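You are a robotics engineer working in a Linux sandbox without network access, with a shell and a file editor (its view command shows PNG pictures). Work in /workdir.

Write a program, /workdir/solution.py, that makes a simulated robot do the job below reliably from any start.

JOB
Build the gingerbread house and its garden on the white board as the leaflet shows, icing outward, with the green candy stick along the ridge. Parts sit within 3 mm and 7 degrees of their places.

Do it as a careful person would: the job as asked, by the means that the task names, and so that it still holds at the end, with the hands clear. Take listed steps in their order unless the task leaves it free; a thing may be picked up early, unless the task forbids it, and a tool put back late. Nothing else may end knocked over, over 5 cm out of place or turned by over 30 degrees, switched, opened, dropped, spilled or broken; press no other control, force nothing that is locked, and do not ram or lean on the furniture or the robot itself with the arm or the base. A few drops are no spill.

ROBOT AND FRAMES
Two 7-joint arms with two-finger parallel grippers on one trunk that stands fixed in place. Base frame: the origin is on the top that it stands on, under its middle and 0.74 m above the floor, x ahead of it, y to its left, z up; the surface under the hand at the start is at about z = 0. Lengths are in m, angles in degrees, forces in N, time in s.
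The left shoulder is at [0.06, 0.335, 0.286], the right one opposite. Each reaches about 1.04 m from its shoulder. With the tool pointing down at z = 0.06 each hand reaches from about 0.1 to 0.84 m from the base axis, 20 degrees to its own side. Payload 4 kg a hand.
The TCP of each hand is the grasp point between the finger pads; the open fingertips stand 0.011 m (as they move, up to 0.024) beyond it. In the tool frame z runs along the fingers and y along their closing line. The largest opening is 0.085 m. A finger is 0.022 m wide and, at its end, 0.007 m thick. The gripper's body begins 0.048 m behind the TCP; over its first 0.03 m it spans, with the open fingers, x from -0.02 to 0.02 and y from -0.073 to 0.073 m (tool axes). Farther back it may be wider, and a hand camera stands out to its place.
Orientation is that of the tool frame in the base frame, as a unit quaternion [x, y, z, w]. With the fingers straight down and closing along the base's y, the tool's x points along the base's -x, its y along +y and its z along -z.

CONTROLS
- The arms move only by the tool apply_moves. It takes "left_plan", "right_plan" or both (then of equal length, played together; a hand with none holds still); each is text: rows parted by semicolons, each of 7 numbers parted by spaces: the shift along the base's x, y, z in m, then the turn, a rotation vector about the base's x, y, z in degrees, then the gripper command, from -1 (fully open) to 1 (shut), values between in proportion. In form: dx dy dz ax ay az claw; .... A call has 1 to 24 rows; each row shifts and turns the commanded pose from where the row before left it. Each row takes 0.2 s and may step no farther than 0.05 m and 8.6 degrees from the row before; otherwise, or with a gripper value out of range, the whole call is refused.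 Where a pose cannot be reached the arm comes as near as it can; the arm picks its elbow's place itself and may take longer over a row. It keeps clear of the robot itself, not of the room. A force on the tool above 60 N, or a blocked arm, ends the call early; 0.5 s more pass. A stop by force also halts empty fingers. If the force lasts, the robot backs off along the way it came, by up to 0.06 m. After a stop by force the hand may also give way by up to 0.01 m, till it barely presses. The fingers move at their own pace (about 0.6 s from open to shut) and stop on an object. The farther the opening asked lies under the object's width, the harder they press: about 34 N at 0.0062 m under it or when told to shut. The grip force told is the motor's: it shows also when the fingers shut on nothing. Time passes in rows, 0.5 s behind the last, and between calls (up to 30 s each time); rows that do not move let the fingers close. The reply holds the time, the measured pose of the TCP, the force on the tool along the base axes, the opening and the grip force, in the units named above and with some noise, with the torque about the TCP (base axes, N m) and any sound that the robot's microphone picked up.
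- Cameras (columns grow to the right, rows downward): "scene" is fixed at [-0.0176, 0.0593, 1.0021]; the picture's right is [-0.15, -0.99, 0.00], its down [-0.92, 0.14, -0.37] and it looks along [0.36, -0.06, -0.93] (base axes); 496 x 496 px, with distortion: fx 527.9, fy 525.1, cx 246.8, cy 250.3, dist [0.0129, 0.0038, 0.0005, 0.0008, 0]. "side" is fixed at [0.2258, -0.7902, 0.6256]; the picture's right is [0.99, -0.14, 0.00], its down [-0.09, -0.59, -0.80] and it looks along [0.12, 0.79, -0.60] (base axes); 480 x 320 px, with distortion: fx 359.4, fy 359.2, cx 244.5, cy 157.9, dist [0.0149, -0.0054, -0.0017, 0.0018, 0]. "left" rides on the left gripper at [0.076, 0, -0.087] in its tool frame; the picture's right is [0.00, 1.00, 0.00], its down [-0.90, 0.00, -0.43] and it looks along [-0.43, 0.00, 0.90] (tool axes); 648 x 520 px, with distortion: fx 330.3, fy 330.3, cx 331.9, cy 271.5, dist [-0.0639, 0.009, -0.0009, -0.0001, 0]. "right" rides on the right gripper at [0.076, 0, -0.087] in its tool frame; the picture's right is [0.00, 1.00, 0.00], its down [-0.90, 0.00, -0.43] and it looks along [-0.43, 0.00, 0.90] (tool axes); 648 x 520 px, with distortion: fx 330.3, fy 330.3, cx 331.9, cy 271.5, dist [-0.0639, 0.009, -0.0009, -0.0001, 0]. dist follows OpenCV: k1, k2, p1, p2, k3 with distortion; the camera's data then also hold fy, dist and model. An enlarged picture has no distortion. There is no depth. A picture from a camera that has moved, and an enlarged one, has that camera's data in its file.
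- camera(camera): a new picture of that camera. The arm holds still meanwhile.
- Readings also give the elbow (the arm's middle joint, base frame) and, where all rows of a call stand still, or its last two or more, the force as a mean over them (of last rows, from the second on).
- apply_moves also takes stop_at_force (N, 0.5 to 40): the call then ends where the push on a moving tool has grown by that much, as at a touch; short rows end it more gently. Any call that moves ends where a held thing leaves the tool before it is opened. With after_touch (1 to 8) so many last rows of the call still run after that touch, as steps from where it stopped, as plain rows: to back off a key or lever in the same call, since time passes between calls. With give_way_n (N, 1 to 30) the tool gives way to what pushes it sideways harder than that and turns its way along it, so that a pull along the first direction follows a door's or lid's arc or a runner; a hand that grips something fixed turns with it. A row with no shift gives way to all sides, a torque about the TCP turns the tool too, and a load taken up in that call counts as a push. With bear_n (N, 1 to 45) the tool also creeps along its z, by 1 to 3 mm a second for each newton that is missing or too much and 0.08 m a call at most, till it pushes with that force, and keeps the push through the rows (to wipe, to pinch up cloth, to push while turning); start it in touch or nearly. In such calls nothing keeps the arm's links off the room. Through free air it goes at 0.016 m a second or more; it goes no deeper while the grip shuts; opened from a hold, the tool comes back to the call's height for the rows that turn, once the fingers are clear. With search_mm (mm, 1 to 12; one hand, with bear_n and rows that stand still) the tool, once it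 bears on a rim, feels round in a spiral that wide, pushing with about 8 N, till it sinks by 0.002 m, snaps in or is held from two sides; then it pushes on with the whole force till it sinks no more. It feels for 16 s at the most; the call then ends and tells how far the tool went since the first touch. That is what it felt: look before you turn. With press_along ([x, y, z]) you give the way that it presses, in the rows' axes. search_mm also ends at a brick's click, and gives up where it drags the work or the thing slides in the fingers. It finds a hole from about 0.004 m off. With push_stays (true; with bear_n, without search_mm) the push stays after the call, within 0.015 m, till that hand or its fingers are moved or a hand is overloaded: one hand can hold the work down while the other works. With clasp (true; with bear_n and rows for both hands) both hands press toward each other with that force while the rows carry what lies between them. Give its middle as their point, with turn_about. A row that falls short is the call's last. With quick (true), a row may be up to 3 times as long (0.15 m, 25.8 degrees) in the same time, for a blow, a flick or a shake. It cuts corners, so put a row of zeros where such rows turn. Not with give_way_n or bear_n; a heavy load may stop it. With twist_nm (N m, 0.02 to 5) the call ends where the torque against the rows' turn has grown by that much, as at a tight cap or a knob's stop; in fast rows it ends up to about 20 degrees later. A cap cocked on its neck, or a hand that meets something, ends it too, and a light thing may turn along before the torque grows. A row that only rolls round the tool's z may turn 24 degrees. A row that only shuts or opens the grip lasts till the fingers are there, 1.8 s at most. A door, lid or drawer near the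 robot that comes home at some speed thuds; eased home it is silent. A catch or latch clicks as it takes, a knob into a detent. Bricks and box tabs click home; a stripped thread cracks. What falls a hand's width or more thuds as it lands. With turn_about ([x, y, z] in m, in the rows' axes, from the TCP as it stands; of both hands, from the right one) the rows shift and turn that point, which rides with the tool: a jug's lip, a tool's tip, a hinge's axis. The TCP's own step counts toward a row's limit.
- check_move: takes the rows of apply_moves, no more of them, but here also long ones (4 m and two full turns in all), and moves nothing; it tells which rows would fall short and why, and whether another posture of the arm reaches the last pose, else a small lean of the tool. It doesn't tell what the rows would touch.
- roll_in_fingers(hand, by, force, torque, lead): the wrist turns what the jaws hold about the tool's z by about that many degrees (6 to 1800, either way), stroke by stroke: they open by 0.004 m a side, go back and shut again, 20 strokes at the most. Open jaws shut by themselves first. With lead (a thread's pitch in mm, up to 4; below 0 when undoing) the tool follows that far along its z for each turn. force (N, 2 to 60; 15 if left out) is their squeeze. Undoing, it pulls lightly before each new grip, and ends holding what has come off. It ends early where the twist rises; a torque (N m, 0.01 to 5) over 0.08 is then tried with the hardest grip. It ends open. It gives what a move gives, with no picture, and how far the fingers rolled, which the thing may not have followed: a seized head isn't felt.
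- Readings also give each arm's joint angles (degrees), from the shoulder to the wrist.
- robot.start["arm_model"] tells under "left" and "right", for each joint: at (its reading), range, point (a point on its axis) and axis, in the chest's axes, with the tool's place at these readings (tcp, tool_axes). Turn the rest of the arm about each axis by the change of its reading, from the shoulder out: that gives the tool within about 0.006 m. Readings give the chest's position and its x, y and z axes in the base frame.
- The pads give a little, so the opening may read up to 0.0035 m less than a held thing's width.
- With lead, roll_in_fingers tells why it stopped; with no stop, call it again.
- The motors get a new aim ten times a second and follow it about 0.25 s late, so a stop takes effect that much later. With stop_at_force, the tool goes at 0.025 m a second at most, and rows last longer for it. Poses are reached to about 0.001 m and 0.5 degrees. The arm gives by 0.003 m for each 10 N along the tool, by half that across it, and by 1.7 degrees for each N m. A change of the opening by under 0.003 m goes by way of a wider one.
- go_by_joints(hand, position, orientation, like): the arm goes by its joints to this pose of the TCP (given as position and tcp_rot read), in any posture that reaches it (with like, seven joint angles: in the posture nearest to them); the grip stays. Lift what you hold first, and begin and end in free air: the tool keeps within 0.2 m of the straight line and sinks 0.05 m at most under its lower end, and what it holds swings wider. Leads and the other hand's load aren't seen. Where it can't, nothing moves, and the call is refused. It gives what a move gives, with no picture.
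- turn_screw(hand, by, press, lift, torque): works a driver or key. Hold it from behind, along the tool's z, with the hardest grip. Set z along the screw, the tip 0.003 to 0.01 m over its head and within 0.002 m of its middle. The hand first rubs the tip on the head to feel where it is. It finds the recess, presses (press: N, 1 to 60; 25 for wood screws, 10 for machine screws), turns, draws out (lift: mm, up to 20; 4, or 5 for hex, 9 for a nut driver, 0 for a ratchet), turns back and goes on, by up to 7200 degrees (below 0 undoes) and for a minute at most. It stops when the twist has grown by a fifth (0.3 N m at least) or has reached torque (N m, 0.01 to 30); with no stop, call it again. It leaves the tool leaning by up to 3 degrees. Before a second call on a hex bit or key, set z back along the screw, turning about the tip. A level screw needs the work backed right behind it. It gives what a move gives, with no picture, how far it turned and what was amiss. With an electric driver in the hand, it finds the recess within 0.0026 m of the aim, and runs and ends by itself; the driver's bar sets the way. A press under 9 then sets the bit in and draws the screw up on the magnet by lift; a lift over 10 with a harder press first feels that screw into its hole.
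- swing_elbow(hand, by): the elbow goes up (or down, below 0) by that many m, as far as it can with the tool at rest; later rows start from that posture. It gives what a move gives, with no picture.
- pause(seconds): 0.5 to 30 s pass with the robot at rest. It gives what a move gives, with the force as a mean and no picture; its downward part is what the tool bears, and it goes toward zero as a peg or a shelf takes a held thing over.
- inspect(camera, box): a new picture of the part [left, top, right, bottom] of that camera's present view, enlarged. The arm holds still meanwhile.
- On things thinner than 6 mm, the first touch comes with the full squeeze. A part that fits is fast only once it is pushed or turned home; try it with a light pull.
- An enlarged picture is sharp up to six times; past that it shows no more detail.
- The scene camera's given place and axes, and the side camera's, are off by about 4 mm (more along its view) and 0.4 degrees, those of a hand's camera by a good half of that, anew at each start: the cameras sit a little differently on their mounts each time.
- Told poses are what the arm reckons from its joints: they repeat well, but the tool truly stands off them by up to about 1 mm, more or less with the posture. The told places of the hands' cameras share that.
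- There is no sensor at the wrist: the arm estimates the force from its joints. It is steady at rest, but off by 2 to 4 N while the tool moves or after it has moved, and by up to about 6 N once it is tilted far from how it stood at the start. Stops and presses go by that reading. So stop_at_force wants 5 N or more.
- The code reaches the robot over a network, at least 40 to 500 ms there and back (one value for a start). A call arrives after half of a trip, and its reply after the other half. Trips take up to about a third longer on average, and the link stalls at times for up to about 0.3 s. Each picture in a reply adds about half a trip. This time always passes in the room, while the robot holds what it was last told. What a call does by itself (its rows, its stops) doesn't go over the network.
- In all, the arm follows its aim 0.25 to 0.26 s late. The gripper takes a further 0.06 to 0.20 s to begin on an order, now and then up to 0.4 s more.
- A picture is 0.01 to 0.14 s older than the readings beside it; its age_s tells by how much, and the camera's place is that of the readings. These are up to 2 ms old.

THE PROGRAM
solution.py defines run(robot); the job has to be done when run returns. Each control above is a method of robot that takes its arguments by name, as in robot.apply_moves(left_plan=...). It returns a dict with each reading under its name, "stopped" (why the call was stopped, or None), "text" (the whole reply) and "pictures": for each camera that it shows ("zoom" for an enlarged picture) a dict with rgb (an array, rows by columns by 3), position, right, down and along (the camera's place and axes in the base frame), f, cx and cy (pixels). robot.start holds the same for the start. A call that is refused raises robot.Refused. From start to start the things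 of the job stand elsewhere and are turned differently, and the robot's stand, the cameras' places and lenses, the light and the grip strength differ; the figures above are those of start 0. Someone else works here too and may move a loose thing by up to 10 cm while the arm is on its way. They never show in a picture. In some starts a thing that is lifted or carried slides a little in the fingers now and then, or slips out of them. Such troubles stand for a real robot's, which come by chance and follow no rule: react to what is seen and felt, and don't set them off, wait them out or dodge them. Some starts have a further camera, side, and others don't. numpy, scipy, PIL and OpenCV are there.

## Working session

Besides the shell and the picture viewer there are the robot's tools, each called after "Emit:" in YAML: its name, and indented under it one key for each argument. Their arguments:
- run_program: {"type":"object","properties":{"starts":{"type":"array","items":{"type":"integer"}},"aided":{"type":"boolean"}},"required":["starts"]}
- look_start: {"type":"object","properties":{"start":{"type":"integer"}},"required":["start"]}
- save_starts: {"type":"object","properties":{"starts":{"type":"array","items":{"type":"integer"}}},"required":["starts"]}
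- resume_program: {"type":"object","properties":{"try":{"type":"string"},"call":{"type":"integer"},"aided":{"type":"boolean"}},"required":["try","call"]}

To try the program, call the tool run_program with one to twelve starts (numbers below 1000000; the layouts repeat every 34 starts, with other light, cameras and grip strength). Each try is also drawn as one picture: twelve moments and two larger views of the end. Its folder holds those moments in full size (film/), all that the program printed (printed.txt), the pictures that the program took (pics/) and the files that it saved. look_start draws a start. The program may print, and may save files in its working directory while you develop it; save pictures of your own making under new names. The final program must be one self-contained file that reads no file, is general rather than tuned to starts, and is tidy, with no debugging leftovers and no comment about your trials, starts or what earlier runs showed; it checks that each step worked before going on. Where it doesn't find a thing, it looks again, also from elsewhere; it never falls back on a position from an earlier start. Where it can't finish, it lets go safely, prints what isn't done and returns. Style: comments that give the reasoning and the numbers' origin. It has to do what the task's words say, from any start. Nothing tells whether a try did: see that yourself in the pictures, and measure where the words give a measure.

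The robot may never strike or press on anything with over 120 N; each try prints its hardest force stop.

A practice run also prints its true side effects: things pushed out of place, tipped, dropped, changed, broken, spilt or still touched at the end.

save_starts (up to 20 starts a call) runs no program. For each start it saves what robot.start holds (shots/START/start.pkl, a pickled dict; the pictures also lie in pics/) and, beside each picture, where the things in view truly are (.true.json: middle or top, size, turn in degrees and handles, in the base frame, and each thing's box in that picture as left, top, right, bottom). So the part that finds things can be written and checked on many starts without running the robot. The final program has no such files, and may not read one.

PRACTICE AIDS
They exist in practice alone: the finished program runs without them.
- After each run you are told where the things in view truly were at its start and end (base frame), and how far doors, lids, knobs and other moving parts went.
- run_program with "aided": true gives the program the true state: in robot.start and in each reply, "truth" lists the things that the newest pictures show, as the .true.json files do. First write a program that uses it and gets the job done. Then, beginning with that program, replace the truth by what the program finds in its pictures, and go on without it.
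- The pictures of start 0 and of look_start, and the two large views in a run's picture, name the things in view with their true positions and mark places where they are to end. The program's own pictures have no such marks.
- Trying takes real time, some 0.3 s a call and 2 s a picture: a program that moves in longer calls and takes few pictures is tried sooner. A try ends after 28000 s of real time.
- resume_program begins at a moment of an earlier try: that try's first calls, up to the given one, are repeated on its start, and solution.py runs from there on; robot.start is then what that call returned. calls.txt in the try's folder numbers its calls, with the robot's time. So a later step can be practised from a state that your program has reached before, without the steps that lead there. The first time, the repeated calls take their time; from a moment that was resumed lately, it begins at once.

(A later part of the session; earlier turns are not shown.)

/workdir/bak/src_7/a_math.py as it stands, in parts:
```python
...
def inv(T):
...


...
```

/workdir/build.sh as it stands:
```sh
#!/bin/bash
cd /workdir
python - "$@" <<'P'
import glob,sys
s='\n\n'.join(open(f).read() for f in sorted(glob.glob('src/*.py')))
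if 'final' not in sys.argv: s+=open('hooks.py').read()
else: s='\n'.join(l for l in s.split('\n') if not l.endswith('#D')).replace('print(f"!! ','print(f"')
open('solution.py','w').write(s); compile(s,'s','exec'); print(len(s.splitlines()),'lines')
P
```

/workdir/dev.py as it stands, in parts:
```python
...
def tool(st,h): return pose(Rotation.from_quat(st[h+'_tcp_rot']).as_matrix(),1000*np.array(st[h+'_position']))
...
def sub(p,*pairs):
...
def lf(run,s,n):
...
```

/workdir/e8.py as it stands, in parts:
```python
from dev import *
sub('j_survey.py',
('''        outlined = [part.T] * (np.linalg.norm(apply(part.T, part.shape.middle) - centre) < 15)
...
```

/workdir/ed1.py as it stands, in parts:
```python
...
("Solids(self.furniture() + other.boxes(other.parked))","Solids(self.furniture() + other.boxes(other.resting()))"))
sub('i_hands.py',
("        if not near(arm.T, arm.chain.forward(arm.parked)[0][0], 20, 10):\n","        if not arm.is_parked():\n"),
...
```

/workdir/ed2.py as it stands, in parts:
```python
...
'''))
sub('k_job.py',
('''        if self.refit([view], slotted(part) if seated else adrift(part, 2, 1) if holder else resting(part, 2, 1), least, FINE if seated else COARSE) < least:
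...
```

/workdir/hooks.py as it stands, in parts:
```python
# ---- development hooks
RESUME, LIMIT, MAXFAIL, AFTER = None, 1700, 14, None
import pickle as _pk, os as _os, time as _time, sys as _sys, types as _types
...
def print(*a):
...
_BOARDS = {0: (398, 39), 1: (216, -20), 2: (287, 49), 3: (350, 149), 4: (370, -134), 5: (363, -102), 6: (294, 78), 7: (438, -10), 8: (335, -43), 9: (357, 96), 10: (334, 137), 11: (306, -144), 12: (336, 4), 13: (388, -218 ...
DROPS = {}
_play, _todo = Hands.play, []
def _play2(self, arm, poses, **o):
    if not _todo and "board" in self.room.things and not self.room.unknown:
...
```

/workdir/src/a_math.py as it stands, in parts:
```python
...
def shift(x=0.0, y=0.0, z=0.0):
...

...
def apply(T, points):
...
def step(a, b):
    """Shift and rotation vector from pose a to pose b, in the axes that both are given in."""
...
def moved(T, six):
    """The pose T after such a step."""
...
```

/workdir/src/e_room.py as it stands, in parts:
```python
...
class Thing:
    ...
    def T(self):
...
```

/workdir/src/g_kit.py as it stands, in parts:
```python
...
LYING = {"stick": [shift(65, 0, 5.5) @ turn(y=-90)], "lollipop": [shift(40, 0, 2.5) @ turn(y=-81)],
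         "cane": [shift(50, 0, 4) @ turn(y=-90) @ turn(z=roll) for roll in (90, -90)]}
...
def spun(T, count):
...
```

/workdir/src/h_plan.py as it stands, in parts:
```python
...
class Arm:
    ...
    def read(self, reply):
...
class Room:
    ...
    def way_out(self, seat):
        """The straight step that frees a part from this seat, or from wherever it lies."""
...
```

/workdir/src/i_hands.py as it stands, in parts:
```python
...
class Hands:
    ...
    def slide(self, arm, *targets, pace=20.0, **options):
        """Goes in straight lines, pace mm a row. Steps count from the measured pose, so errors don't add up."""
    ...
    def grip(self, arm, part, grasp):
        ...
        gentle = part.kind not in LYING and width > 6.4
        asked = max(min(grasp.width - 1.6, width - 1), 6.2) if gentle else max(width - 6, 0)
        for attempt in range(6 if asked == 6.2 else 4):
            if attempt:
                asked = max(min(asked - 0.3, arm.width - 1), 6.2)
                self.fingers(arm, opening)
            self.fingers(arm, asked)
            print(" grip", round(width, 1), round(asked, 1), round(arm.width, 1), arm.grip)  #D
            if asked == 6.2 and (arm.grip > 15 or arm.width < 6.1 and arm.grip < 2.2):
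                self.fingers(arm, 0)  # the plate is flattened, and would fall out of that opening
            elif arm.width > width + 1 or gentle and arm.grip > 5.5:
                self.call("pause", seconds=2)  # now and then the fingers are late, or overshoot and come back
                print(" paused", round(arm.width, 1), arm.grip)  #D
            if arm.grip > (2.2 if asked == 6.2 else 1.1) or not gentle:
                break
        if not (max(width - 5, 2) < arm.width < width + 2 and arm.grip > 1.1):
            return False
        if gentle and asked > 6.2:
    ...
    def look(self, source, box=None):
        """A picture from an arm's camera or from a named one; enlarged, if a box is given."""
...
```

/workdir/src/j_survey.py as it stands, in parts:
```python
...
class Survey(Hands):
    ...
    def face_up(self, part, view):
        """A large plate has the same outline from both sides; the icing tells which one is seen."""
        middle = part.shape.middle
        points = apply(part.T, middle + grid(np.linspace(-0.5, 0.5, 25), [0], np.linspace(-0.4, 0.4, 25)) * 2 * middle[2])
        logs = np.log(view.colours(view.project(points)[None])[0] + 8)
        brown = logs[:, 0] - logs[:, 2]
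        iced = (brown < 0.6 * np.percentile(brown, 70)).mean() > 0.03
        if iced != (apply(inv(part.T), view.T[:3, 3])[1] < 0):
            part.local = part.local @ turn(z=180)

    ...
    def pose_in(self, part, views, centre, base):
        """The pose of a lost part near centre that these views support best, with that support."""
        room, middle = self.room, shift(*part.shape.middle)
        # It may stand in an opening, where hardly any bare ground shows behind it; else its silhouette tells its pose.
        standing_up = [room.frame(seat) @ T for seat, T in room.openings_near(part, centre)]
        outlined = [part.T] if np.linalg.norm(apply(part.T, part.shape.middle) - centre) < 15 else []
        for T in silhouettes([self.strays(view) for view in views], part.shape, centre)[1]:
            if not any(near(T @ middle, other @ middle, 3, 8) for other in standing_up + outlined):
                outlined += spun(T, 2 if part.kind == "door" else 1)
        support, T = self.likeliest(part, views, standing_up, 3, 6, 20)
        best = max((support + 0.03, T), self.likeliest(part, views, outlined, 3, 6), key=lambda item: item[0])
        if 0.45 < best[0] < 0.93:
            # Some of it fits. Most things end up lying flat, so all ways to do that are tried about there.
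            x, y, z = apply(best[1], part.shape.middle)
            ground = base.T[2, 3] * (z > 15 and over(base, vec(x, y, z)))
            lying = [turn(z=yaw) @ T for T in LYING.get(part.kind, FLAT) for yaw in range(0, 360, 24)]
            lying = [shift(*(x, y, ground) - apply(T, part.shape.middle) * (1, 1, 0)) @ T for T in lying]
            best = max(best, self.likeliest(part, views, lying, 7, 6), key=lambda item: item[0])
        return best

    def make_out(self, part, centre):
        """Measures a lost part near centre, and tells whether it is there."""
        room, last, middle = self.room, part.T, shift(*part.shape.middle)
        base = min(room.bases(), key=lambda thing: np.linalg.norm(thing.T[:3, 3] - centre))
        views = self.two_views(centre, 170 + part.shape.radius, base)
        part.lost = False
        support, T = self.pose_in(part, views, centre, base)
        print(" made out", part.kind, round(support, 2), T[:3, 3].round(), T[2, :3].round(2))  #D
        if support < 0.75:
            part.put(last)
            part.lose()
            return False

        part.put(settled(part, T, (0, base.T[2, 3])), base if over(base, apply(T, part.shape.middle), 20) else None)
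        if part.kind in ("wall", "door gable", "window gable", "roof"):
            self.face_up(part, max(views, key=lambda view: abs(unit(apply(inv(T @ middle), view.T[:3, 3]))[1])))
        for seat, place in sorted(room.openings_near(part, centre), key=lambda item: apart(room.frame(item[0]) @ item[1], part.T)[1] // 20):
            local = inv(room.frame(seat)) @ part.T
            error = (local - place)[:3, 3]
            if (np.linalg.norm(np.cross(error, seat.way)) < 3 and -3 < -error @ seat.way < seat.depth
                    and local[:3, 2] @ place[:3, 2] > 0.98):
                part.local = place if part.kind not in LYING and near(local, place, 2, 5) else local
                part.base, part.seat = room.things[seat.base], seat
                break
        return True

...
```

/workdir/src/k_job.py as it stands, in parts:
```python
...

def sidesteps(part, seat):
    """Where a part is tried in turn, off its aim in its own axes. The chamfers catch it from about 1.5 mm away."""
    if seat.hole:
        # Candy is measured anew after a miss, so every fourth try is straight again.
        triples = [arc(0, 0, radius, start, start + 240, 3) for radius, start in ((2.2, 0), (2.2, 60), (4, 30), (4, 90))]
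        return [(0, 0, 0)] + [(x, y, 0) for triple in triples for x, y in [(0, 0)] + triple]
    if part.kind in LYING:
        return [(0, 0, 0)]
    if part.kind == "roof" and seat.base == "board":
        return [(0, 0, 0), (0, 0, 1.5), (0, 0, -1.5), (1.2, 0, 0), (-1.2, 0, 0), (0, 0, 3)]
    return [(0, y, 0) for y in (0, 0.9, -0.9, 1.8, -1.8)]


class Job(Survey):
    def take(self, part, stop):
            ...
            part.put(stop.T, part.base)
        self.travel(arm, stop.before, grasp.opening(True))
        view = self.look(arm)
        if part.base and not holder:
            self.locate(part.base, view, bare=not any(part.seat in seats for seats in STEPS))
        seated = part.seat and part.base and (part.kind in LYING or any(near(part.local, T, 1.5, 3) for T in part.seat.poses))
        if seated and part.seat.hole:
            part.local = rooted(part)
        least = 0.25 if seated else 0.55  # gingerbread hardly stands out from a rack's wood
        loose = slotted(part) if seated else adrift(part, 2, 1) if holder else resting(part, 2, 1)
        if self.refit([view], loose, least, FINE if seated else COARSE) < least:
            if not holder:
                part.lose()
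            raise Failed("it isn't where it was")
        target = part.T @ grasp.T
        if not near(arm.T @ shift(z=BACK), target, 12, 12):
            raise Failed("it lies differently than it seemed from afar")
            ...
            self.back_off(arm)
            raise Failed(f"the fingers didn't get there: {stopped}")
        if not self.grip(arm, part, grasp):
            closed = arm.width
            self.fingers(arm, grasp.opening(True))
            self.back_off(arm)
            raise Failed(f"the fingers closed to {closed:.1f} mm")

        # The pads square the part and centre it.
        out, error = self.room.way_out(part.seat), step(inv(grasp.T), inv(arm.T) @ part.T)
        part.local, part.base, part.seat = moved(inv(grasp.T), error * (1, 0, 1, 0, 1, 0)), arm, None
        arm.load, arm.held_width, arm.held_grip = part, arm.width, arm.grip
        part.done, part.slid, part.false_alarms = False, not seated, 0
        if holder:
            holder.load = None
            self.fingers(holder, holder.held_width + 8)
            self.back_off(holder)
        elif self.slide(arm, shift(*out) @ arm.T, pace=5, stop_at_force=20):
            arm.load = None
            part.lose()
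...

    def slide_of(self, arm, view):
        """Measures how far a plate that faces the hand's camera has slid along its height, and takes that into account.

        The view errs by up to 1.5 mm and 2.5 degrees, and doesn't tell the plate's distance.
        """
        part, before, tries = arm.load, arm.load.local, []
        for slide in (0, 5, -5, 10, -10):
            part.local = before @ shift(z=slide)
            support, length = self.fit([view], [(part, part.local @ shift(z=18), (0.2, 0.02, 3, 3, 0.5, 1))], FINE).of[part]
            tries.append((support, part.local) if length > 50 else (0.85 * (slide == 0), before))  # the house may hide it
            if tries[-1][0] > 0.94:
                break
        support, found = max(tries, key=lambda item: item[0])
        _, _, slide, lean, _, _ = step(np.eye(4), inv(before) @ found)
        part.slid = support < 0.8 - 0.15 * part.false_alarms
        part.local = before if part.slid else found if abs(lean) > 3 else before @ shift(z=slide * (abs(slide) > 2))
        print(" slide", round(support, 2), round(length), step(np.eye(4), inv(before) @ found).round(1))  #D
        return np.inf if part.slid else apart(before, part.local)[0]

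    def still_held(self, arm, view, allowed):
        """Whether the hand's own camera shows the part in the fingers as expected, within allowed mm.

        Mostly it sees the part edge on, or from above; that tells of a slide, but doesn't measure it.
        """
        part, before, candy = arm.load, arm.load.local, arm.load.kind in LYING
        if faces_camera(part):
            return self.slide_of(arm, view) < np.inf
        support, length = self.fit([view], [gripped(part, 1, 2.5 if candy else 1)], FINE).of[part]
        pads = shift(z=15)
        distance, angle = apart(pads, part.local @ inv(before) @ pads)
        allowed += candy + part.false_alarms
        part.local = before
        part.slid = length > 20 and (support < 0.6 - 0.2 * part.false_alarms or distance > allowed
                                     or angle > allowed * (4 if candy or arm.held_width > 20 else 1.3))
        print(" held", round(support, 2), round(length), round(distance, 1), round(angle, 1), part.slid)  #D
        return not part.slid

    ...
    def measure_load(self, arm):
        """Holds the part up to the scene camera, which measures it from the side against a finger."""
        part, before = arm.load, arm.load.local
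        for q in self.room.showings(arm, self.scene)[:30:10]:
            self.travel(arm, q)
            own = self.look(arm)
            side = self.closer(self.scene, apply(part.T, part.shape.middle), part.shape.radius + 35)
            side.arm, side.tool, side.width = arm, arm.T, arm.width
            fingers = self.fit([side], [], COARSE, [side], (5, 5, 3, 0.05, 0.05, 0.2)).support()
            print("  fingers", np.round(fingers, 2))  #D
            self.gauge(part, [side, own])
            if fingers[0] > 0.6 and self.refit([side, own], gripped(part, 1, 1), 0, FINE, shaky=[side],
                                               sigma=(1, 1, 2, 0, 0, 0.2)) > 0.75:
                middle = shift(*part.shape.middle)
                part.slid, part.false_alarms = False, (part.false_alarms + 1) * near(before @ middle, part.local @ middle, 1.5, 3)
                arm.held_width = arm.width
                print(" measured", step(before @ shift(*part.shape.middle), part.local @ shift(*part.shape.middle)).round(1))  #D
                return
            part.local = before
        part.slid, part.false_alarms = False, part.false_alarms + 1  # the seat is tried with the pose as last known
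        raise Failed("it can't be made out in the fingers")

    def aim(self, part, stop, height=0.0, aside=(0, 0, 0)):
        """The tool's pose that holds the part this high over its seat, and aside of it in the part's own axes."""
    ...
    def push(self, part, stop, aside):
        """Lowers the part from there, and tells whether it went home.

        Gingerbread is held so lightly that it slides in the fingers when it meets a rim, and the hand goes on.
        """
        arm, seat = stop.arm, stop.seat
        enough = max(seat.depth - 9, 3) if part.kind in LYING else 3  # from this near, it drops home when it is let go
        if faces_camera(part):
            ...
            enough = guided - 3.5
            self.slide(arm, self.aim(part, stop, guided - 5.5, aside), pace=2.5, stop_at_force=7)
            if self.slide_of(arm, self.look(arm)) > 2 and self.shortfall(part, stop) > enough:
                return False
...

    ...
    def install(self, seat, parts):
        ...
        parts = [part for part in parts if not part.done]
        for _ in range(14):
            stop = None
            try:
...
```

```bash
cd /workdir && grep -h -A22 'FORCED FAULT' runs/042_start428/out.txt runs/042_start436/out.txt runs/042_start434/out.txt runs/042_start438/out.txt runs/042_start440/out.txt runs/042_start435/out.txt | grep -E 'FAULT|grip|forced|!!|paused' | cut -c1-100; echo; for d in runs/04[012]_start* runs/038_start*; do awk -v d=$d '/ at \[/{if(n>=4)print d, s; n=0; s=""} /grip 6.6 6.2/{n++; s=s" "$7"/"$8} END{if(n>=4)print d,s}' $d/out.txt; done | cut -c1-140
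```

```text
 231   392 f96 FORCED FAULT roof
 233   394 f96  forced 5.4 34.7
 235   396 f96  grip 6.6 6.2 6.1 0.3
 237   398 f96  grip 6.6 6.2 6.1 0.0
 239   400 f96  grip 6.6 6.2 6.5 0.0
 241   402 f96  grip 6.6 6.2 7.1 0.1
 243   404 f96  grip 6.6 6.2 6.5 0.2
 245   406 f96  grip 6.6 6.2 6.8 0.1
 247   409 f96 !! left roof: the fingers closed to 6.8 mm
 259   433 f99  grip 6.6 6.2 6.1 2.0
 261   435 f99  grip 6.6 6.2 6.1 0.4
 263   437 f99  grip 6.6 6.2 6.5 0.1
 265   439 f99  grip 6.6 6.2 6.5 0.0
 267   441 f99  grip 6.6 6.2 7.1 0.1
 352   572 f131 FORCED FAULT stick
 384   638 f143  grip 11.0 5.0 10.9 29.8
 199   366 f86 FORCED FAULT tabbed tree
 201   369 f86  forced 5.5 28.8
 203   371 f86  grip 6.6 6.2 6.5 1.1
 205   373 f86  grip 6.6 6.2 6.5 0.1
 207   375 f86  grip 6.6 6.2 7.2 0.0
 209   377 f86  grip 6.6 6.2 6.5 0.4
 211   379 f86  grip 6.6 6.2 6.5 0.1
 213   381 f86  grip 6.6 6.2 7.2 0.1
 215   384 f86 !! tabbed tree half: the fingers closed to 7.2 mm
 230   428 f89  grip 6.6 6.2 6.5 0.0
 232   430 f89  grip 6.6 6.2 6.7 0.1
 234   432 f89  grip 6.6 6.2 6.5 2.4
 290   550 f102 FORCED FAULT stick
 312   592 f114  grip 11.0 5.0 10.8 12.0
 334   631 f127 FORCED FAULT fence
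 336   634 f127  forced 6.8 4.7
 338   636 f127  grip 6.6 6.2 6.8 3.3
 363   690 f136  grip 6.6 6.2 6.8 2.5
 178   359 f65 FORCED FAULT pointed tree
 180   362 f65  forced 5.1000000000000005 32.2
 182   365 f65  grip 6.6 6.2 5.9 0.1
 204   402 f73  grip 6.6 6.2 6.6 2.9
  95   190 f41 FORCED FAULT window gable
  97   193 f41  forced 5.5 32.6
  99   195 f41  grip 6.6 6.2 6.0 0.2
 119   227 f49  grip 6.6 6.2 6.7 3.7
 107   207 f40 FORCED FAULT door gable
 109   210 f40  forced 5.7 25.4
 111   212 f40  grip 6.6 6.2 6.1 0.6
 113   214 f40  grip 6.6 6.2 6.5 0.0
 115   216 f40  grip 6.6 6.2 6.5 0.1
 117   218 f40  grip 6.6 6.2 6.1 2.7
 136   249 f48  grip 32.0 30.4 31.2 2.9

runs/040_start389  7.2/0.1 6.8/1.1 6.8/2.2 6.8/2.9
runs/040_start392  6.8/0.9 6.8/1.3 6.8/2.2 6.8/2.6
runs/040_start398  6.7/0.6 6.7/2.2 6.7/2.2 6.7/2.9
runs/041_start408  5.5/1.1 5.9/0.1 5.9/0.1 5.9/0.1 5.9/0.0 6.4/0.1
runs/041_start408  6.8/0.0 5.5/1.7 5.9/0.0 5.9/0.1 5.9/0.1 5.9/0.1
runs/041_start408  5.9/0.1 6.4/0.0 6.8/0.0 5.9/1.4 5.9/0.1 5.9/0.0
runs/041_start408  5.9/0.0 5.9/0.1 6.4/0.0 6.8/0.0 5.5/0.7 5.9/0.0
runs/041_start408  6.8/0.1 5.5/0.5 5.9/0.1 5.9/0.1 5.9/0.1 5.9/0.0
runs/041_start408  5.9/0.2 6.4/0.0 6.4/0.1 5.5/2.3
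runs/041_start413  6.6/1.8 6.6/2.2 6.6/2.2 6.6/2.2 6.6/2.5
runs/041_start413  6.6/1.6 6.6/1.9 6.6/2.1 6.6/2.5
runs/042_start428  6.1/0.3 6.1/0.0 6.5/0.0 7.1/0.1 6.5/0.2 6.8/0.1
runs/042_start428  6.1/2.0 6.1/0.4 6.5/0.1 6.5/0.0 7.1/0.1 6.5/0.0
runs/042_start428  6.8/0.1 6.1/1.0 6.1/0.7 6.5/0.0 6.8/0.0 6.1/1.7
runs/042_start434  6.8/0.0 6.8/1.6 6.8/1.5 6.8/2.1 6.8/2.2 6.8/2.4
runs/042_start435  6.1/0.6 6.5/0.0 6.5/0.1 6.1/2.7
runs/042_start436  6.5/1.1 6.5/0.1 7.2/0.0 6.5/0.4 6.5/0.1 7.2/0.1
runs/038_start113  6.8/0.6 6.8/2.1 6.8/1.5 6.8/1.9 6.8/2.4
runs/038_start113  6.8/0.4 6.8/1.7 6.8/2.2 6.8/1.3 6.8/2.4
runs/038_start113  6.8/2.1 6.8/1.7 6.8/2.2 6.8/1.8 6.8/1.6 6.8/1.7
runs/038_start113  6.8/1.1 6.8/2.0 6.8/2.1 6.8/1.6 6.8/2.3
runs/038_start122  6.8/0.7 6.8/0.8 6.8/2.0 6.8/2.4
runs/038_start122  6.8/2.2 6.8/1.6 6.8/2.0 6.8/1.9 6.8/1.0 6.8/2.0
runs/038_start122  6.8/1.9 6.8/2.0 6.8/2.0 6.8/2.1 6.8/2.1 6.8/2.1
runs/038_start122  6.8/1.9 6.8/2.2 6.8/1.9 6.8/1.8 6.8/1.8 6.8/2.2
```

```bash
cd /workdir && export OMP_NUM_THREADS=1 && cp -r src bak/src_15 && cat > ed3.py <<'E'
from dev import sub
sub('i_hands.py',
('''            if asked == 6.2 and (arm.grip > 15 or arm.width < 6.1 and arm.grip < 2.2):
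''','''            if asked == 6.2 and (arm.grip > 15 or arm.width < 6.1 and arm.grip < 2.2 or attempt > 2 and arm.grip < 0.7):
'''))
sub('j_survey.py',
('''        """A large plate has the same outline from both sides; the icing tells which one is seen."""
''','''        """A plate has the same outline from both sides; the icing tells which one is seen.

        The door's is red: the log of red over green is about 1.3 there, and 0.45 on gingerbread.
        """
'''),
('''        brown = logs[:, 0] - logs[:, 2]
        iced = (brown < 0.6 * np.percentile(brown, 70)).mean() > 0.03
''','''        red, brown = logs[:, 0] - logs[:, 1], logs[:, 0] - logs[:, 2]
        iced = (red > 0.85).mean() > 0.2 if part.kind == "door" else (brown < 0.6 * np.percentile(brown, 70)).mean() > 0.03
'''),
('''("wall", "door gable", "window gable", "roof"):
            self.face_up''','''("wall", "door gable", "window gable", "roof", "door"):
            self.face_up'''),
('''                outlined += spun(T, 2 if part.kind == "door" else 1)
''','''                outlined += spun(T, 2 if part.kind == "door" else 1)
'''))
sub('k_job.py',
('''    def slide_of(self, arm, view):
        """Measures how far a plate that faces the hand's camera has slid along its height, and takes that into account.

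        The view errs by up to 1.5 mm and 2.5 degrees, and doesn't tell the plate's distance.
        """''','''    def slide_of(self, arm, view, free=True):
        """Measures how far a plate that faces the hand's camera has slid along its height, and takes that into account;
        also its lean, if it hangs free and isn't guided by a slot.

        The view errs by up to 1.5 mm and 1.5 degrees, and doesn't tell the plate's distance.
        """'''),
('''found if abs(lean) > 3 else''','''found if abs(lean) > (1.7 if free else 3.5) else'''),
('''            self.slide(arm, self.aim(part, stop, guided - 5.5, aside), pace=2.5, stop_at_force=7)
            if self.slide_of(arm, self.look(arm)) > 2 and''','''            self.slide(arm, self.aim(part, stop, guided - 4.7, aside), pace=2.5, stop_at_force=7)
            if self.slide_of(arm, self.look(arm), free=False) > 2 and'''),
('''                middle = shift(*part.shape.middle)
                part.slid, part.false_alarms = False, (''','''                middle = shift(*part.shape.middle)
                if part.kind not in LYING and arm.held_width < 20:
                    part.local = squared(before @ middle, part.local @ middle) @ inv(middle)
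                part.slid, part.false_alarms = False, ('''),
('''        # The pads square the part and centre it.
        out, error = self.room.way_out(part.seat), step(inv(grasp.T), inv(arm.T) @ part.T)
        part.local, part.base, part.seat = moved(inv(grasp.T), error * (1, 0, 1, 0, 1, 0)), arm, None
''','''        out = self.room.way_out(part.seat)
        part.local, part.base, part.seat = squared(inv(grasp.T), inv(arm.T) @ part.T), arm, None
'''),
('''def sidesteps(part, seat):''','''def squared(expected, measured):
    """A held part's pose in the tool. The pads square it and centre it, so only the rest of what was measured counts."""
    return moved(expected, step(expected, measured) * (1, 0, 1, 0, 1, 0))


def sidesteps(part, seat):'''),
('''        least = 0.25 if seated else 0.55  # gingerbread''','''        least = 0.25 if seated else 0.55  # gingerbread'''),
('''        for _ in range(14):
            stop = None''','''        for _ in range(20):
            stop = None'''))
E
python ed3.py && grep -n "def step" -A14 src/a_math.py; cat mk.sh; cat > t115.py <<'E'
from dev import *
for run,s,n in ((42,425,190),(42,425,298),(42,425,382),(39,346,135),(39,356,87)):
    H,views,loose,w,rest=lf(run,s,n); part=loose[0][0]; c=apply(part.T,part.shape.middle); c[2]=15
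    H.two_views=lambda *a: views
    ok=H.make_out(part,c); print(run,s,n,ok,part.T[:3,3].round(),part.T[2,:3].round(2),part.seat and part.seat.name)
E
python t115.py | grep -v tries
```

```text
71:def step(a, b):
72-    """Shift and rotation vector from pose a to pose b, in the axes that both are given in."""
73-    return np.r_[b[:3, 3] - a[:3, 3], Rotation.from_matrix(b[:3, :3] @ a[:3, :3].T).as_rotvec(degrees=True)]
74-
75-
76-def moved(T, six):
77-    """The pose T after such a step."""
78-    return pose(turn(*six[3:])[:3, :3] @ T[:3, :3], T[:3, 3] + six[:3])
79-
80-
81-def apart(a, b):
82-    """Distance and angle between two poses."""
83-    d = step(a, b)
84-    return np.linalg.norm(d[:3]), np.linalg.norm(d[3:])
85-
#!/bin/bash
# mk.sh start ONLY events...
s=$1; o=$2; shift 2
echo "== $s $o $*: $(ONLY="$o" timeout 560 python mock.py $s "$@" 2>&1 | grep -v '^$' | tail -8 | cut -c1-170 | tr '\n' '|')"
grep "made out\|strays\|plan \|measured" runs/999_start$s/out.txt | cut -c1-210 | tail -${TAIL:-7}
 made out door 0.82 [311. 399.   1.] [-0.09  1.   -0.  ]
42 425 190 True [311. 399.   3.] [ 0. -1.  0.] None
 made out door 0.81 [317. 402.   4.] [ 0.08 -1.   -0.04]
42 425 298 True [317. 402.   3.] [ 0. -1.  0.] None
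 made out door 0.8 [331. 334.   3.] [ 0.12  0.99 -0.05]
42 425 382 True [331. 334.   3.] [-0.12 -0.99 -0.05] None
 made out door 0.9 [ 94. -33.  14.] [-1.    0.04  0.02]
39 346 135 True [ 94. -33.  14.] [-1.    0.04  0.02] None
 made out door 0.93 [270. -39.  24.] [-0.01 -1.   -0.06]
39 356 87 True [270. -39.  23.] [ 0. -1.  0.] None
```

```bash
cd /workdir && export OMP_NUM_THREADS=1 && cat > ed3.py <<'E'
from dev import sub
sub('k_job.py',
('''    def slide_of(self, arm, view, free=True):
        """Measures how far a plate that faces the hand's camera has slid along its height, and takes that into account;
        also its lean, if it hangs free and isn't guided by a slot.

        The view errs by up to 1.5 mm and 1.5 degrees, and doesn't tell the plate's distance.
        """''','''    def slide_of(self, arm, view, allowed):
        """Measures how far a plate that faces the hand's camera has slid along its height, and takes that into account,
        with a lean of more than allowed degrees. The view errs by up to 1.5 mm and 1.5 degrees, and doesn't tell the
        plate's distance."""'''),
('''found if abs(lean) > (1.7 if free else 3.5) else''','''found if abs(lean) > allowed else'''),
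('''self.look(arm), free=False) > 2''','''self.look(arm), 3.5) > 2'''),
('''return self.slide_of(arm, view) < np.inf''','''return self.slide_of(arm, view, max(allowed, 2)) < np.inf'''))
E
python ed3.py; sed -n 1,200p mock.py | head -150
```

```text
"""kinematic stand-in for the robot: python mock.py start [event ...]; events: slide:N drop:N move:N (N = number of the grip)"""
import os,sys,types,shutil,time
import dev as D
from dev import np,cv2,Rotation,shift,turn,inv,apply,pose,vec,flat,unit
def surface(shape):
    pts=[np.linspace(a,b,int(np.linalg.norm(a-b))+2) for a,b in shape.edges]
    if len(shape.faces)<70 or shape is D.SHAPES['roof']:
        loops=shape.faces[0][0]; g=D.grid(np.arange(-70,70,2.),np.arange(-10,110,2.))
        ins=np.array([cv2.pointPolygonTest(loops[0][:,[0,2]].astype(np.float32),tuple(p),False)>0 for p in g])
        pts+=[np.insert(g[ins],1,y,1) for y in (-3.3,3.3)]
    return np.vstack(pts)
SURF={k:surface(s) for k,s in D.SHAPES.items() if k not in D.REST_HEIGHT}
class Mock:
    class Refused(Exception): pass
    def __init__(s,n,events):
        s.start=D.start(n); s.w=D.true_room(n); s.events=events; s.clock=0; s.grips=0; s.rng=np.random.default_rng(n+int(os.environ.get('SEED',0))); s.timer=None
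        for a in s.w.arms: a.read(s.start); a.grip=0
        s.arms={a.name:a for a in s.w.arms}; s.warned=set()
    def reply(s,stopped=None):
        r={'clock':s.clock,'stopped':stopped,'text':'','pictures':{}}
        for h,a in s.arms.items():
            r.update({h+'_position':a.T[:3,3]/1000,h+'_tcp_rot':Rotation.from_matrix(a.T[:3,:3]).as_quat(),h+'_joint angles':a.q,h+'_gripper_width':a.width/1000,h+'_ft_force':[0,0,0],h+'_grasp_force':a.grip})
        return r
    def claw(s,a,c):
        w=85*(1-c)/2
        if a.load:
            if w>a.width:
                p=a.load; a.load=None; a.grip=0; a.width=w
                if p.base is a:
                    p.put(p.T)
                    for b in s.w.things.values():
                        if b.kind!='leaflet' and (np.abs(apply(inv(b.T)@p.T,p.shape.middle)[:2])<b.shape.corners.max(0)[:2]).all(): p.put(p.T,b)
                    for seat in D.SEATS.values():
                        if seat.kind==p.kind=='stick' and p.base is s.w.things['board'] and p.T[2,3]>100: T=min(D.RIDGE,key=lambda T:D.apart(T,p.local)[1]); p.local=T@shift(z=(inv(T)@p.local@shift(z=65))[2,3]-65)
                        elif seat.kind==p.kind and p.base is s.w.things['board'] and D.near(p.local,seat.releases[-1]@seat.poses[0],3,3): p.local=seat.poses[0]
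            return
        if w<a.width-.01:
            tip=D.finger_tip(w)
            for p in s.w.parts:
                x=apply(inv(a.T)@p.T,SURF[p.kind]); x=x[(abs(x[:,0])<11)&(x[:,2]<tip)&(x[:,2]>tip-37)&(abs(x[:,1])<a.width/2+.5)]
                if len(x) and np.ptp(x[:,1])>w:
                    a.load=p; a.width=np.ptp(x[:,1]); a.grip=7; p.put(a.T@shift(y=-(x[:,1].max()+x[:,1].min())/2)@inv(a.T)@p.T,a); s.grips+=1; s.timer=14; return
        a.width=w
    def event(s,a):
        p=a.load
        for e in s.events:
            k,n=e.split(':')[:2]
            if n=='c':
                if p.kind!='cane' or hasattr(p,'tw'): continue
                p.tw=1
            elif int(n)!=s.grips: continue
            if k=='slide': p.put(shift(z=-7)@p.T,a)
            if k=='twist':
                t=float((e.split(':')+['14'])[2]); p.local=p.local@shift(11)@turn(z=t)@shift(-11); a.width-=t*t/200
            if k=='move':
                b=s.w.things[(e.split(':')+['board'])[2].replace('_',' ')]; b.local=shift(-50,20)@b.local@turn(z=12)
            if k=='drop':
                a.load=None; a.grip=0; a.width=85*(1-a.c)/2; c=apply(p.T,p.shape.middle); fixed=D.Solids(s.w.furniture(p)[1:]); own=D.Solids(p.boxes(np.eye(4)))
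                mode=(e.split(':')+['table'])[2]; slabs=[t for t in s.w.things.values() if t.kind!='leaflet']; others=D.Solids([b for t in s.w.known() if t is not p and t not in slabs for b in t.boxes()]+D.POST)
                for j in range(9999):
                    T=flat(*(c[:2]+s.rng.normal(0,30+j/20,2)),s.rng.uniform(0,360))@(D.LYING[p.kind][s.rng.integers(len(D.LYING[p.kind]))] if p.kind in D.LYING else shift(z=3.3)@turn(x=s.rng.choice([90,-90]))@shift(*-p.shape.middle))
                    m=apply(T,p.shape.middle)
                    if mode=='table' and own.gaps(T@own.T,fixed)[0]>8 and T[0,3]>130 and T[0,3]<520: break
                    if mode!='table':
                        b=next((b for b in slabs if (np.abs(apply(inv(b.T),m)[:2])<b.shape.corners.max(0)[:2]+(-5 if mode=='top' else 15)).all()),None)
                        if not b: continue
                        T=shift(z=b.T[2,3])@T
                        if mode=='lean':
                            T=shift(*m[:2],m[2]+b.T[2,3]*.55)@turn(*s.rng.normal(0,20,2))@shift(*-m[:2],-m[2]-b.T[2,3])@T
                            if not 0<own.gaps(T@own.T,fixed)[0]<1.5 or not 0<apply(T,p.shape.corners)[:,2].min()<1.5: continue
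                        if own.gaps(T@own.T,others)[0]>8: break
                p.put(T); print('mock: dropped',p.kind,T[:3,3].round(),T[2,:3].round(1)); return 'lost'
    def apply_moves(s,**k):
        plans={h:np.array([r.split() for r in k[h+'_plan'].split(';')],float) for h in s.arms if h+'_plan' in k}
        for h,rows in plans.items():
            if len(rows)>24 or np.linalg.norm(rows[:,:3],axis=1).max()>.05 or np.linalg.norm(rows[:,3:6],axis=1).max()>8.6: raise s.Refused('row')
            a=s.arms[h]; qs=[]
            for r in rows:
                a.T=D.moved(a.T,r[:6]*(1000,1000,1000,1,1,1)); q,ok=a.chain.refine(a.q[None],a.T[None],5); a.q=q[0]; a.c=r[6]; s.claw(a,r[6]); s.clock+=.2; qs.append(a.q)
                if a.load and s.timer is not None and r[:3].any():
                    s.timer-=1
                    if s.timer==0 and s.event(a): return s.reply('the held thing left')
            g=a.gaps(np.array(qs),D.Solids(s.w.furniture(*[p for p in s.w.parts if p is a.load or np.linalg.norm(apply(p.T,p.shape.middle)-a.T[:3,3])<p.shape.radius+25])),a.width).min()
            if g<-1.5: print('mock: collision',h,round(g,1),'at',round(s.clock))
        s.clock+=.7; return s.reply()
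    def pause(s,seconds): s.clock+=seconds; return s.reply()
    def check_move(s,**k): return {'text':''}
    def picture(s,name,box=None):
        p=dict(s.start['pictures'][name]); p['dist']=None; size=vec(*p['rgb'].shape[1::-1])
        if name in s.arms:
            T=s.arms[name].T@D.HAND_CAMERA; p.update(position=T[:3,3]/1000,right=T[:3,0],down=T[:3,1],along=T[:3,2])
        if box:
            z=size[0]/(box[2]-box[0]); p.update(f=p['f']*z,cx=(p['cx']-box[0])*z,cy=(p['cy']-box[1])*z)
        q=dict(p,rgb=np.zeros((int(2*size[1]),int(2*size[0]),3),np.uint8),f=2*p['f'],cx=2*p['cx']+.5,cy=2*p['cy']+.5); v=D.View(q,name); E=inv(v.T)
        bodies=[(t.shape,t.T) for t in s.w.known()]+[(s.w.backdrop,np.eye(4))]
        for a in s.w.arms: bodies+=[(D.finger_pads(a.width),a.T),(D.finger_bodies(a.width-.01),a.T)]
        for t in s.w.parts:
            if t.kind not in D.LYING:
                ice=D.Shape()
                for y in (-3.5,3.5)[:2 if 'tree' in t.kind or t.kind=='fence' else 1]:
                    for z in (12,22): ice.block((-10,y-.3,z+t.shape.middle[2]-17),(10,y+.3,z+t.shape.middle[2]-14),'white')
                bodies.append((ice.finish(),t.T))
        near,which,mat=D.render(v,[(sh,E@T) for sh,T in bodies])
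        im=np.array([c[0] for c in D.COLOURS.values()],np.float32)[mat]
        gy,gx=np.gradient(near); n=np.dstack([gx*v.f,gy*v.f,near+1e-9]); im*=np.where(which<0,1,.85+.15*unit(n)@unit(vec(.5,.6,.6)))[...,None]
        for j,(sh,T) in enumerate(bodies):
            for m in sh.marks:
                k=np.zeros(which.shape,np.uint8); cv2.fillPoly(k,[np.round(np.clip(v.project(apply(T,m)),-9e3,9e3)*16).astype(np.int32)],1,shift=4); im[(k>0)&(which==j)]*=.4
        p['rgb']=np.clip(cv2.GaussianBlur(cv2.resize(im,None,fx=.5,fy=.5,interpolation=cv2.INTER_AREA),(0,0),.6)+s.rng.normal(0,1.5,p['rgb'].shape),0,255).astype(np.uint8); return p
    def camera(s,camera): return {'pictures':{camera:s.picture(camera)},'text':''}
    def inspect(s,camera,box): return {'pictures':{'zoom':s.picture(camera,box)},'text':''}
if __name__=='__main__':
    n=int(sys.argv[1]); d=f'/workdir/runs/999_start{n}'; shutil.rmtree(d,ignore_errors=True); os.makedirs(d); os.chdir(d)
    R=Mock(n,sys.argv[2:]); M=types.ModuleType('solution'); exec(compile(open('/workdir/solution.py').read(),'solution.py','exec'),M.__dict__)
    if 'ONLY' in os.environ:
        keep=os.environ['ONLY'].split(','); M.STEPS[:]=[g for g in M.STEPS if any(k in s.name for s in g for k in keep)]
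    M.run(R); B=R.w.things['board']; bad=[]
    for g in M.STEPS:
        for seat in g:
            e=min((D.apart(B.T@T@shift(*p.shape.middle),p.T@shift(*p.shape.middle))[0] for p in R.w.parts if p.kind==seat.kind for T in seat.poses))
            if e>2.5: bad.append((seat.name,round(e,1),[(inv(B.T)@p.T@shift(*p.shape.middle))[:3,3].round(1) for p in R.w.parts if p.kind==seat.kind]))
    print('mock',n,'clock',round(R.clock),'bad',bad)
```

```bash
cd /workdir && for r in 039 040 041 042; do echo -n "$r: "; for d in runs/${r}_start*; do tail -1 $d/out.txt | awk '{printf "%s/%s ", $2, $5}'; done; echo; stat -c %y runs/${r}_start*/out.txt | sort | sed -n '1p;$p'; done; for d in runs/039_start*; do echo "$d: $(grep -E 'FORCED|not done|built|slipped' $d/out.txt | cut -c16-70 | tr '\n' '|')"; done
```

```text
039: 1481/2240 797/1337 628/1283 1143/1823 1064/1684 811/1311 999/1623 655/1275 1351/2155 1277/2059 808/1382 338/638 
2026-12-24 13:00:43.769154119 +0000
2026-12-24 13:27:56.676305304 +0000
040: 677/1166 878/1430 796/1328 942/1632 1020/1706 760/1337 981/1606 771/1281 845/1352 885/1505 795/1368 799/1380 
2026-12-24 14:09:37.822776374 +0000
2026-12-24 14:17:36.659253363 +0000
041: 1120/1991 808/1496 845/1533 850/1540 711/1386 851/1581 902/1604 836/1616 694/1367 546/995 755/1447 845/1713 
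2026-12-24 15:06:34.476971786 +0000
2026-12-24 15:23:10.824524969 +0000
042: 850/1869 930/1955 976/2082 964/1943 1155/2365 1050/2057 768/1580 1032/2105 834/1784 729/1519 814/1697 965/1910 
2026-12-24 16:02:51.467638802 +0000
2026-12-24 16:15:05.169580334 +0000
runs/039_start107:  !! right cane: it slipped out of the fingers| !! right cane: it slipped out of the fingers| !! right cane: it slipped out of the fingers| the house and its garden are built|
runs/039_start113:  the house and its garden are built|
runs/039_start330: 
runs/039_start341:  FORCED DROP fence [ 279. -202.   72.]| !! left fence: it slipped out of the fingers| FORCED DROP cane [ 302. -136.   70.]| !! left cane: it slipped out of the fingers| the house and its garden are built|
runs/039_start343: FORCED DROP pointed tree [402. -46.  99.]|!! pointed tree half: it slipped out of the fingers| FORCED DROP cane [279. 105.  42.]| !! left cane: it slipped out of the fingers| not done: left cane|
runs/039_start346: FORCED DROP door [119. -18. 105.]|!! door: it slipped out of the fingers| FORCED DROP lollipop [211. 127. 103.]| !! lollipop: it slipped out of the fingers| not done: door, lollipop|
runs/039_start350:  FORCED DROP stick [317.   9. 140.]| !! candy stick: it slipped out of the fingers| FORCED DROP fence [426. 200.  51.]| !! left fence: it slipped out of the fingers| the house and its garden are built|
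runs/039_start352: FORCED DROP tabbed tree [406. -62.  97.]|!! tabbed tree half: it slipped out of the fingers|
runs/039_start355:  FORCED DROP stick [247.  -2. 185.]| !! candy stick: it slipped out of the fingers| FORCED DROP cane [ 236. -255.   49.]| !! left cane: it slipped out of the fingers| !! left cane: it slipped out of the fingers| not done: candy stick|
runs/039_start356: FORCED DROP door [273. -24.  53.]|!! door: it slipped out of the fingers| !! door: it slipped out of the fingers|
runs/039_start358: FORCED DROP wall [113. 108.  54.]|!! left wall: it slipped out of the fingers| FORCED DROP lollipop [ 242. -206.  237.]| !! lollipop: it slipped out of the fingers| not done: lollipop|
runs/039_start362: FORCED DROP door gable [166. 161. 177.]|!! door gable: it slipped out of the fingers| not done: door gable, door, tabbed tree half, pointed |
```

```bash
cd /workdir && for d in runs/03[0-8]_start* runs/04[0-2]_start*; do [ -f $d/out.txt ] || continue; grep -H "slipped out" $d/out.txt | while read -r l; do n=$(echo "$l" | sed -E 's/^[^:]*: *([0-9]+).*/\1/'); echo "$(basename $d) $(echo "$l" | cut -d'!' -f3 | cut -c1-22) call $n: $(awk -v n=$n '$1==n&&/apply_moves|camera|go_by/{p=1} p&&/stopped|sound/{print substr($0,1,90)} $1==n+1&&/^[0-9]+ [a-z_]+ \{/{exit}' $d/log.txt | tr '\n' ' ') END: $(grep -E 'not done|are built' $d/out.txt | cut -c16-50)"; done; done | cut -c1-230
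```

```text
030_start112  right cane: it slippe call 410:  END:  not done: right cane, lollipop
030_start113  candy stick: it slipp call 296: stopped in row 18 (right hand): the held thing left the tool; the commanded pose is now th  END: not done: candy stick, left fence, 
030_start114  door: it slipped out  call 205:  END: not done: door, tabbed tree half, p
032_start104  door: it slipped out  call 233:  END: 
032_start113  left cane: it slipped call 435: stopped in row 15 (left hand): the held thing left the tool; the commanded pose is now the  END:  not done: left cane, right cane, l
032_start122  door: it slipped out  call 200:  END: not done: door, tabbed tree half, p
037_start107  left cane: it slipped call 413: stopped in row 5 (left hand): the held thing left the tool; the commanded pose is now the   END:  not done: left cane, right cane, l
037_start130  lollipop: it slipped  call 717:  END: 
038_start315  left cane: it slipped call 341: stopped in row 3 (right hand): the held thing left the tool; the commanded pose is now the  END:  not done: left cane, right cane, l
040_start389  door: it slipped out  call 142:  END:  the house and its garden are built
040_start389  lollipop: it slipped  call 486:  END:  the house and its garden are built
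040_start396  candy stick: it slipp call 305: stopped in row 12 (right hand): the held thing left the tool; the commanded pose is now th  END:  the house and its garden are built
040_start398  pointed tree half: it call 338:  END:  not done: pointed tree half, left 
041_start408  door gable: it slippe call 110:  END:  the house and its garden are built
042_start425  door: it slipped out  call 250:  END:  not done: door, tabbed tree half, 
```

```bash
cd /workdir && export OMP_NUM_THREADS=1 && python - <<'E'
import re
s=open('hooks.py').read()
s=re.sub(r'\nFAULTS = \{.*\}\n','\nFAULTS = {}\n',s)
s=s.replace("RESUME, LIMIT, MAXFAIL, AFTER = None, 1700, 14, None","RESUME, LIMIT, MAXFAIL, AFTER = None, 1400, 16, None")
open('hooks.py','w').write(s)
E
./build.sh && (./mk.sh 17 "wall,gable,door" slide:1 drop:5 > o1.txt & ./mk.sh 3 "wall,gable,door" slide:2 slide:6 > o2.txt; wait; cat o1.txt o2.txt)
```

```text
2824 lines
== 17 wall,gable,door slide:1 drop:5: mock: dropped door [ 195. -261.    3.] [ 0. -1.  0.]|128 !! door: it slipped out of the fingers|224 the house and its garden are built|mock 17 clock 365 bad [('left wall', np.float64(8.2), [array([-64.3,  25.4,  16.3]), array([15. , 25. , 24.5])]), ('door', np.float64(3.4), [array([-25. , -28.6,  14.9])]|
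 136   234 f49  strays [((0.6), array([ 193., -240.,   15.])), (2.5, array([ 210., -319.,   30.]))]
 143   248 f79  made out door 1.0 [ 195. -260.    4.] [0.01 1.   0.01]
 143   248 f79 plan door 12.5 [('leave', 'left', 'a slot of the board'), ('take', 'left', 'a slot of the board'), ('leave', 'left', 'a slot of the small rack'), ('take', 'left', 'a slot of the small rack'), ('l
 158   273 f86  measured [ 0.2 -0.   0.2 -0.1 -0.1 -0.1]
 158   273 f86 plan door 8.1 [('leave', 'left', 'a slot of the board'), ('take', 'left', 'a slot of the board'), ('leave', 'left', 'a slot of the small rack'), ('take', 'left', 'a slot of the small rack'), ('le
 171   287 f93 plan door 4.5 [('leave', 'left', 'a slot of the small rack'), ('take', 'left', 'a slot of the small rack'), ('leave', 'left', 'door')] 6.6 [-0.26  0.   -0.97] [-2.  0. 24.]
 192   318 f102 plan door 2.4 [('leave', 'left', 'door')] 32 [ 0.    0.26 -0.97] [ 0. -6.  7.]
== 3 wall,gable,door slide:2 slide:6: 155 the house and its garden are built|mock 3 clock 270 bad [('right wall', np.float64(8.1), [array([14.8, 24.7, 16.4]), array([-65. ,  25. ,  24.5])])]|
  30    65 f11 plan left wall 1.4 [('leave', 'right', 'left wall')] 6.6 [-0.26  0.   -0.97] [24.  0. 40.]
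  52    99 f20 plan right wall 1.1 [('leave', 'right', 'right wall')] 6.6 [-0.26  0.   -0.97] [-2.  0. 40.]
  73   130 f29 plan window gable 0.6 [('leave', 'left', 'window gable')] 6.6 [ 0.  0. -1.] [ 0.  0. 76.]
  97   172 f37 plan door gable 0.7 [('leave', 'left', 'door gable')] 6.6 [ 0.  0. -1.] [ 0.  0. 76.]
 118   204 f45 plan door 2.5 [('leave', 'left', 'door')] 32 [ 0.    0.26 -0.97] [ 0. -6.  7.]
```

```bash
cd /workdir && grep -vE 'refit (board|small|large)|tries' runs/999_start17/out.txt | awk '$1>=30 && $1<=52 || $1>=158' | cut -c1-130 | head -70
```

```text
  33    66 f14   refit wall 1.0 277 [-0.   0.1  0.  -0.2  0.  -0. ]
  35    70 f14  at [ 0. -0.  0. -0.  0. -0.]
  36    71 f14  grip 6.6 6.2 6.7 7.0
  37    73 f14  paused 6.7 7.0
  41    80 f17  held 0.94 187 1.4 0.9 False
  44    84 f17   line [0 0 0] [ 0. -0.  0.]
  46    86 f17  in -1.0 [-0.  0.  1. -0. -0. -0.]
  46    86 f18  held 0.98 184 3.0 0.3 False
  49    89 f20   refit wall 0.94 274 [ 0.3 -0.2 -0.   0.  -0.1  0. ]
  49    89 f20  verify 1 [ 0.2 -0.2  0.   0.  -0.1  0. ]
  49    89 f20  verify 1 [ 0.2 -0.2  0.   0.  -0.1  0. ]
  49    89 f20 plan right wall 1.4 [('leave', 'right', 'right wall')] 6.6 [-0.26  0.   -0.97] [24.  0. 40.]
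 158   273 f81   fingers [  1.   133.53]
 158   273 f82   refit door 1.0 441 [ 0.2  0.1  0.3 -0.1 -0.1 -0.2]
 158   273 f83   refit door 1.0 438 [ 0.2  0.1  0.3 -0.2 -0.  -0.1]
 158   273 f84   refit door 1.0 438 [-0. -0.  0. -0. -0.  0.]
 158   273 f85   refit door 1.0 441 [-0.  -0.   0.   0.1 -0.  -0. ]
 158   273 f86   refit door 1.0 439 [ 0.  -0.  -0.1 -0.   0.   0. ]
 158   273 f86  measured [ 0.2 -0.   0.2 -0.1 -0.1 -0.1]
 158   273 f86 plan door 8.1 [('leave', 'left', 'a slot of the board'), ('take', 'left', 'a slot of the board'), ('leave', 'left',
 161   277 f89  slide 1.0 258 [-0. -0. -0. -0.  0. -0.]
 164   281 f89   line [0 0 0] [-0.  0. -0.]
 166   282 f90  slide 1.0 238 [-0.  -0.  -0.1 -0.1  0.  -0. ]
 168   284 f90  in -1.0 [ 0.  0.  1. -0.  0.  0.]
 168   284 f91  slide 1.0 224 [-0.  -0.  -0.1 -0.1  0.   0. ]
 171   287 f93   refit door 1.0 294 [-0.   0.5 -0.  -0.2 -0.   0.1]
 171   287 f93  verify 1 [-0.   0.6  0.  -0.2 -0.   0.1]
 171   287 f93  verify 1 [-0.   0.6  0.  -0.2 -0.   0.1]
 171   287 f93 plan door 4.5 [('leave', 'left', 'a slot of the small rack'), ('take', 'left', 'a slot of the small rack'), ('leave
 176   296 f96   refit door 1.0 186 [ 0.2  0.1 -0.   0.   0.  -0.1]
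 178   300 f96  at [ 0. -0.  0. -0. -0.  0.]
 179   301 f96  grip 6.6 6.2 6.8 7.0
 180   303 f96  paused 6.8 7.0
 184   310 f99  held 1.0 123 1.3 1.2 False
 187   314 f99   line [0 0 0] [-0. -0.  0.]
 189   316 f99  in -1.0 [-0. -0.  1.  0.  0.  0.]
 189   316 f100  held 1.0 117 0.6 0.7 False
 192   318 f102   refit door 1.0 185 [ 0.2  0.  -0.  -0.2  0.   0.1]
 192   318 f102  verify 1 [ 0.2  0.1  0.  -0.2  0.   0.1]
 192   318 f102  verify 1 [ 0.2  0.1  0.  -0.2  0.   0.1]
 192   318 f102 plan door 2.4 [('leave', 'left', 'door')] 32 [ 0.    0.26 -0.97] [ 0. -6.  7.]
 196   324 f105   refit door 1.0 312 [ 0.1  1.  -0.1 -1.4  0.   0. ]
 198   328 f105  at [-0. -0.  0. -0.  0. -0.]
 199   329 f105  grip 32.0 30.4 32.0 7.0
 200   331 f105  paused 32.0 7.0
 205   340 f108  slide 1.0 209 [-0.  -0.  -1.3 -0.1  0.1  0.1]
 208   344 f108   line [0 0 0] [ 0.  0. -0.]
 210   345 f109  slide 1.0 215 [-0.  -0.  -1.3 -0.1  0.   0.1]
 212   346 f109  in -1.0 [ 0.  0.  1. -0. -0. -0.]
 212   346 f110  slide 0.98 194 [-0.   0.7 -0.7  2.1  0.   0. ]
 215   349 f112   refit door 1.0 204 [ 0.  -0.2 -0.   1.2  0.  -0. ]
 215   349 f112  verify 1 [ 0.  -0.6  0.   1.2  0.  -0. ]
 215   349 f112  verify 1 [ 0.  -0.6  0.   1.2  0.  -0. ]
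 218   352 f114 review [('wall', (1.0), 102), ('wall', (1.0), 145), ('door g', (1.0), 182), ('window', (0.99), 354), ('door', (0.9
 221   355 f116 review [('wall', (0.52), 156), ('wall', (1.0), 103), ('door g', (0.98), 162), ('window', (0.95), 360), ('door', (0
 224   365 f116 the house and its garden are built
 224   365 f116 real 73 cpu 73
```

```bash
cd /workdir && python - <<'E'
s=open('hooks.py').read()
s=s.replace('\nDROPS = {}\n','''
DROPS = {1: {"door": .5, "cane": .5}, 3: {"wall": .4, "stick": .5}, 5: {"window gable": .5, "lollipop": .5}, 7: {"tabbed tree": .5, "cane": .8},
         9: {"roof": .4, "fence": .7}, 11: {"pointed tree": .4, "cane": .2}, 13: {"door": .2, "lollipop": .8}, 15: {"stick": .2, "cane": .35},
         17: {"door gable": .3, "fence": .3}, 22: {"wall": .8, "cane": .6}, 23: {"door": .7, "fence": .5}, 31: {"tabbed tree": .2, "stick": .7}}
''')
open('hooks.py','w').write(s)
E
./build.sh && rm -rf bak/src_15 && cp -r src bak/src_15
```

```text
2826 lines
```

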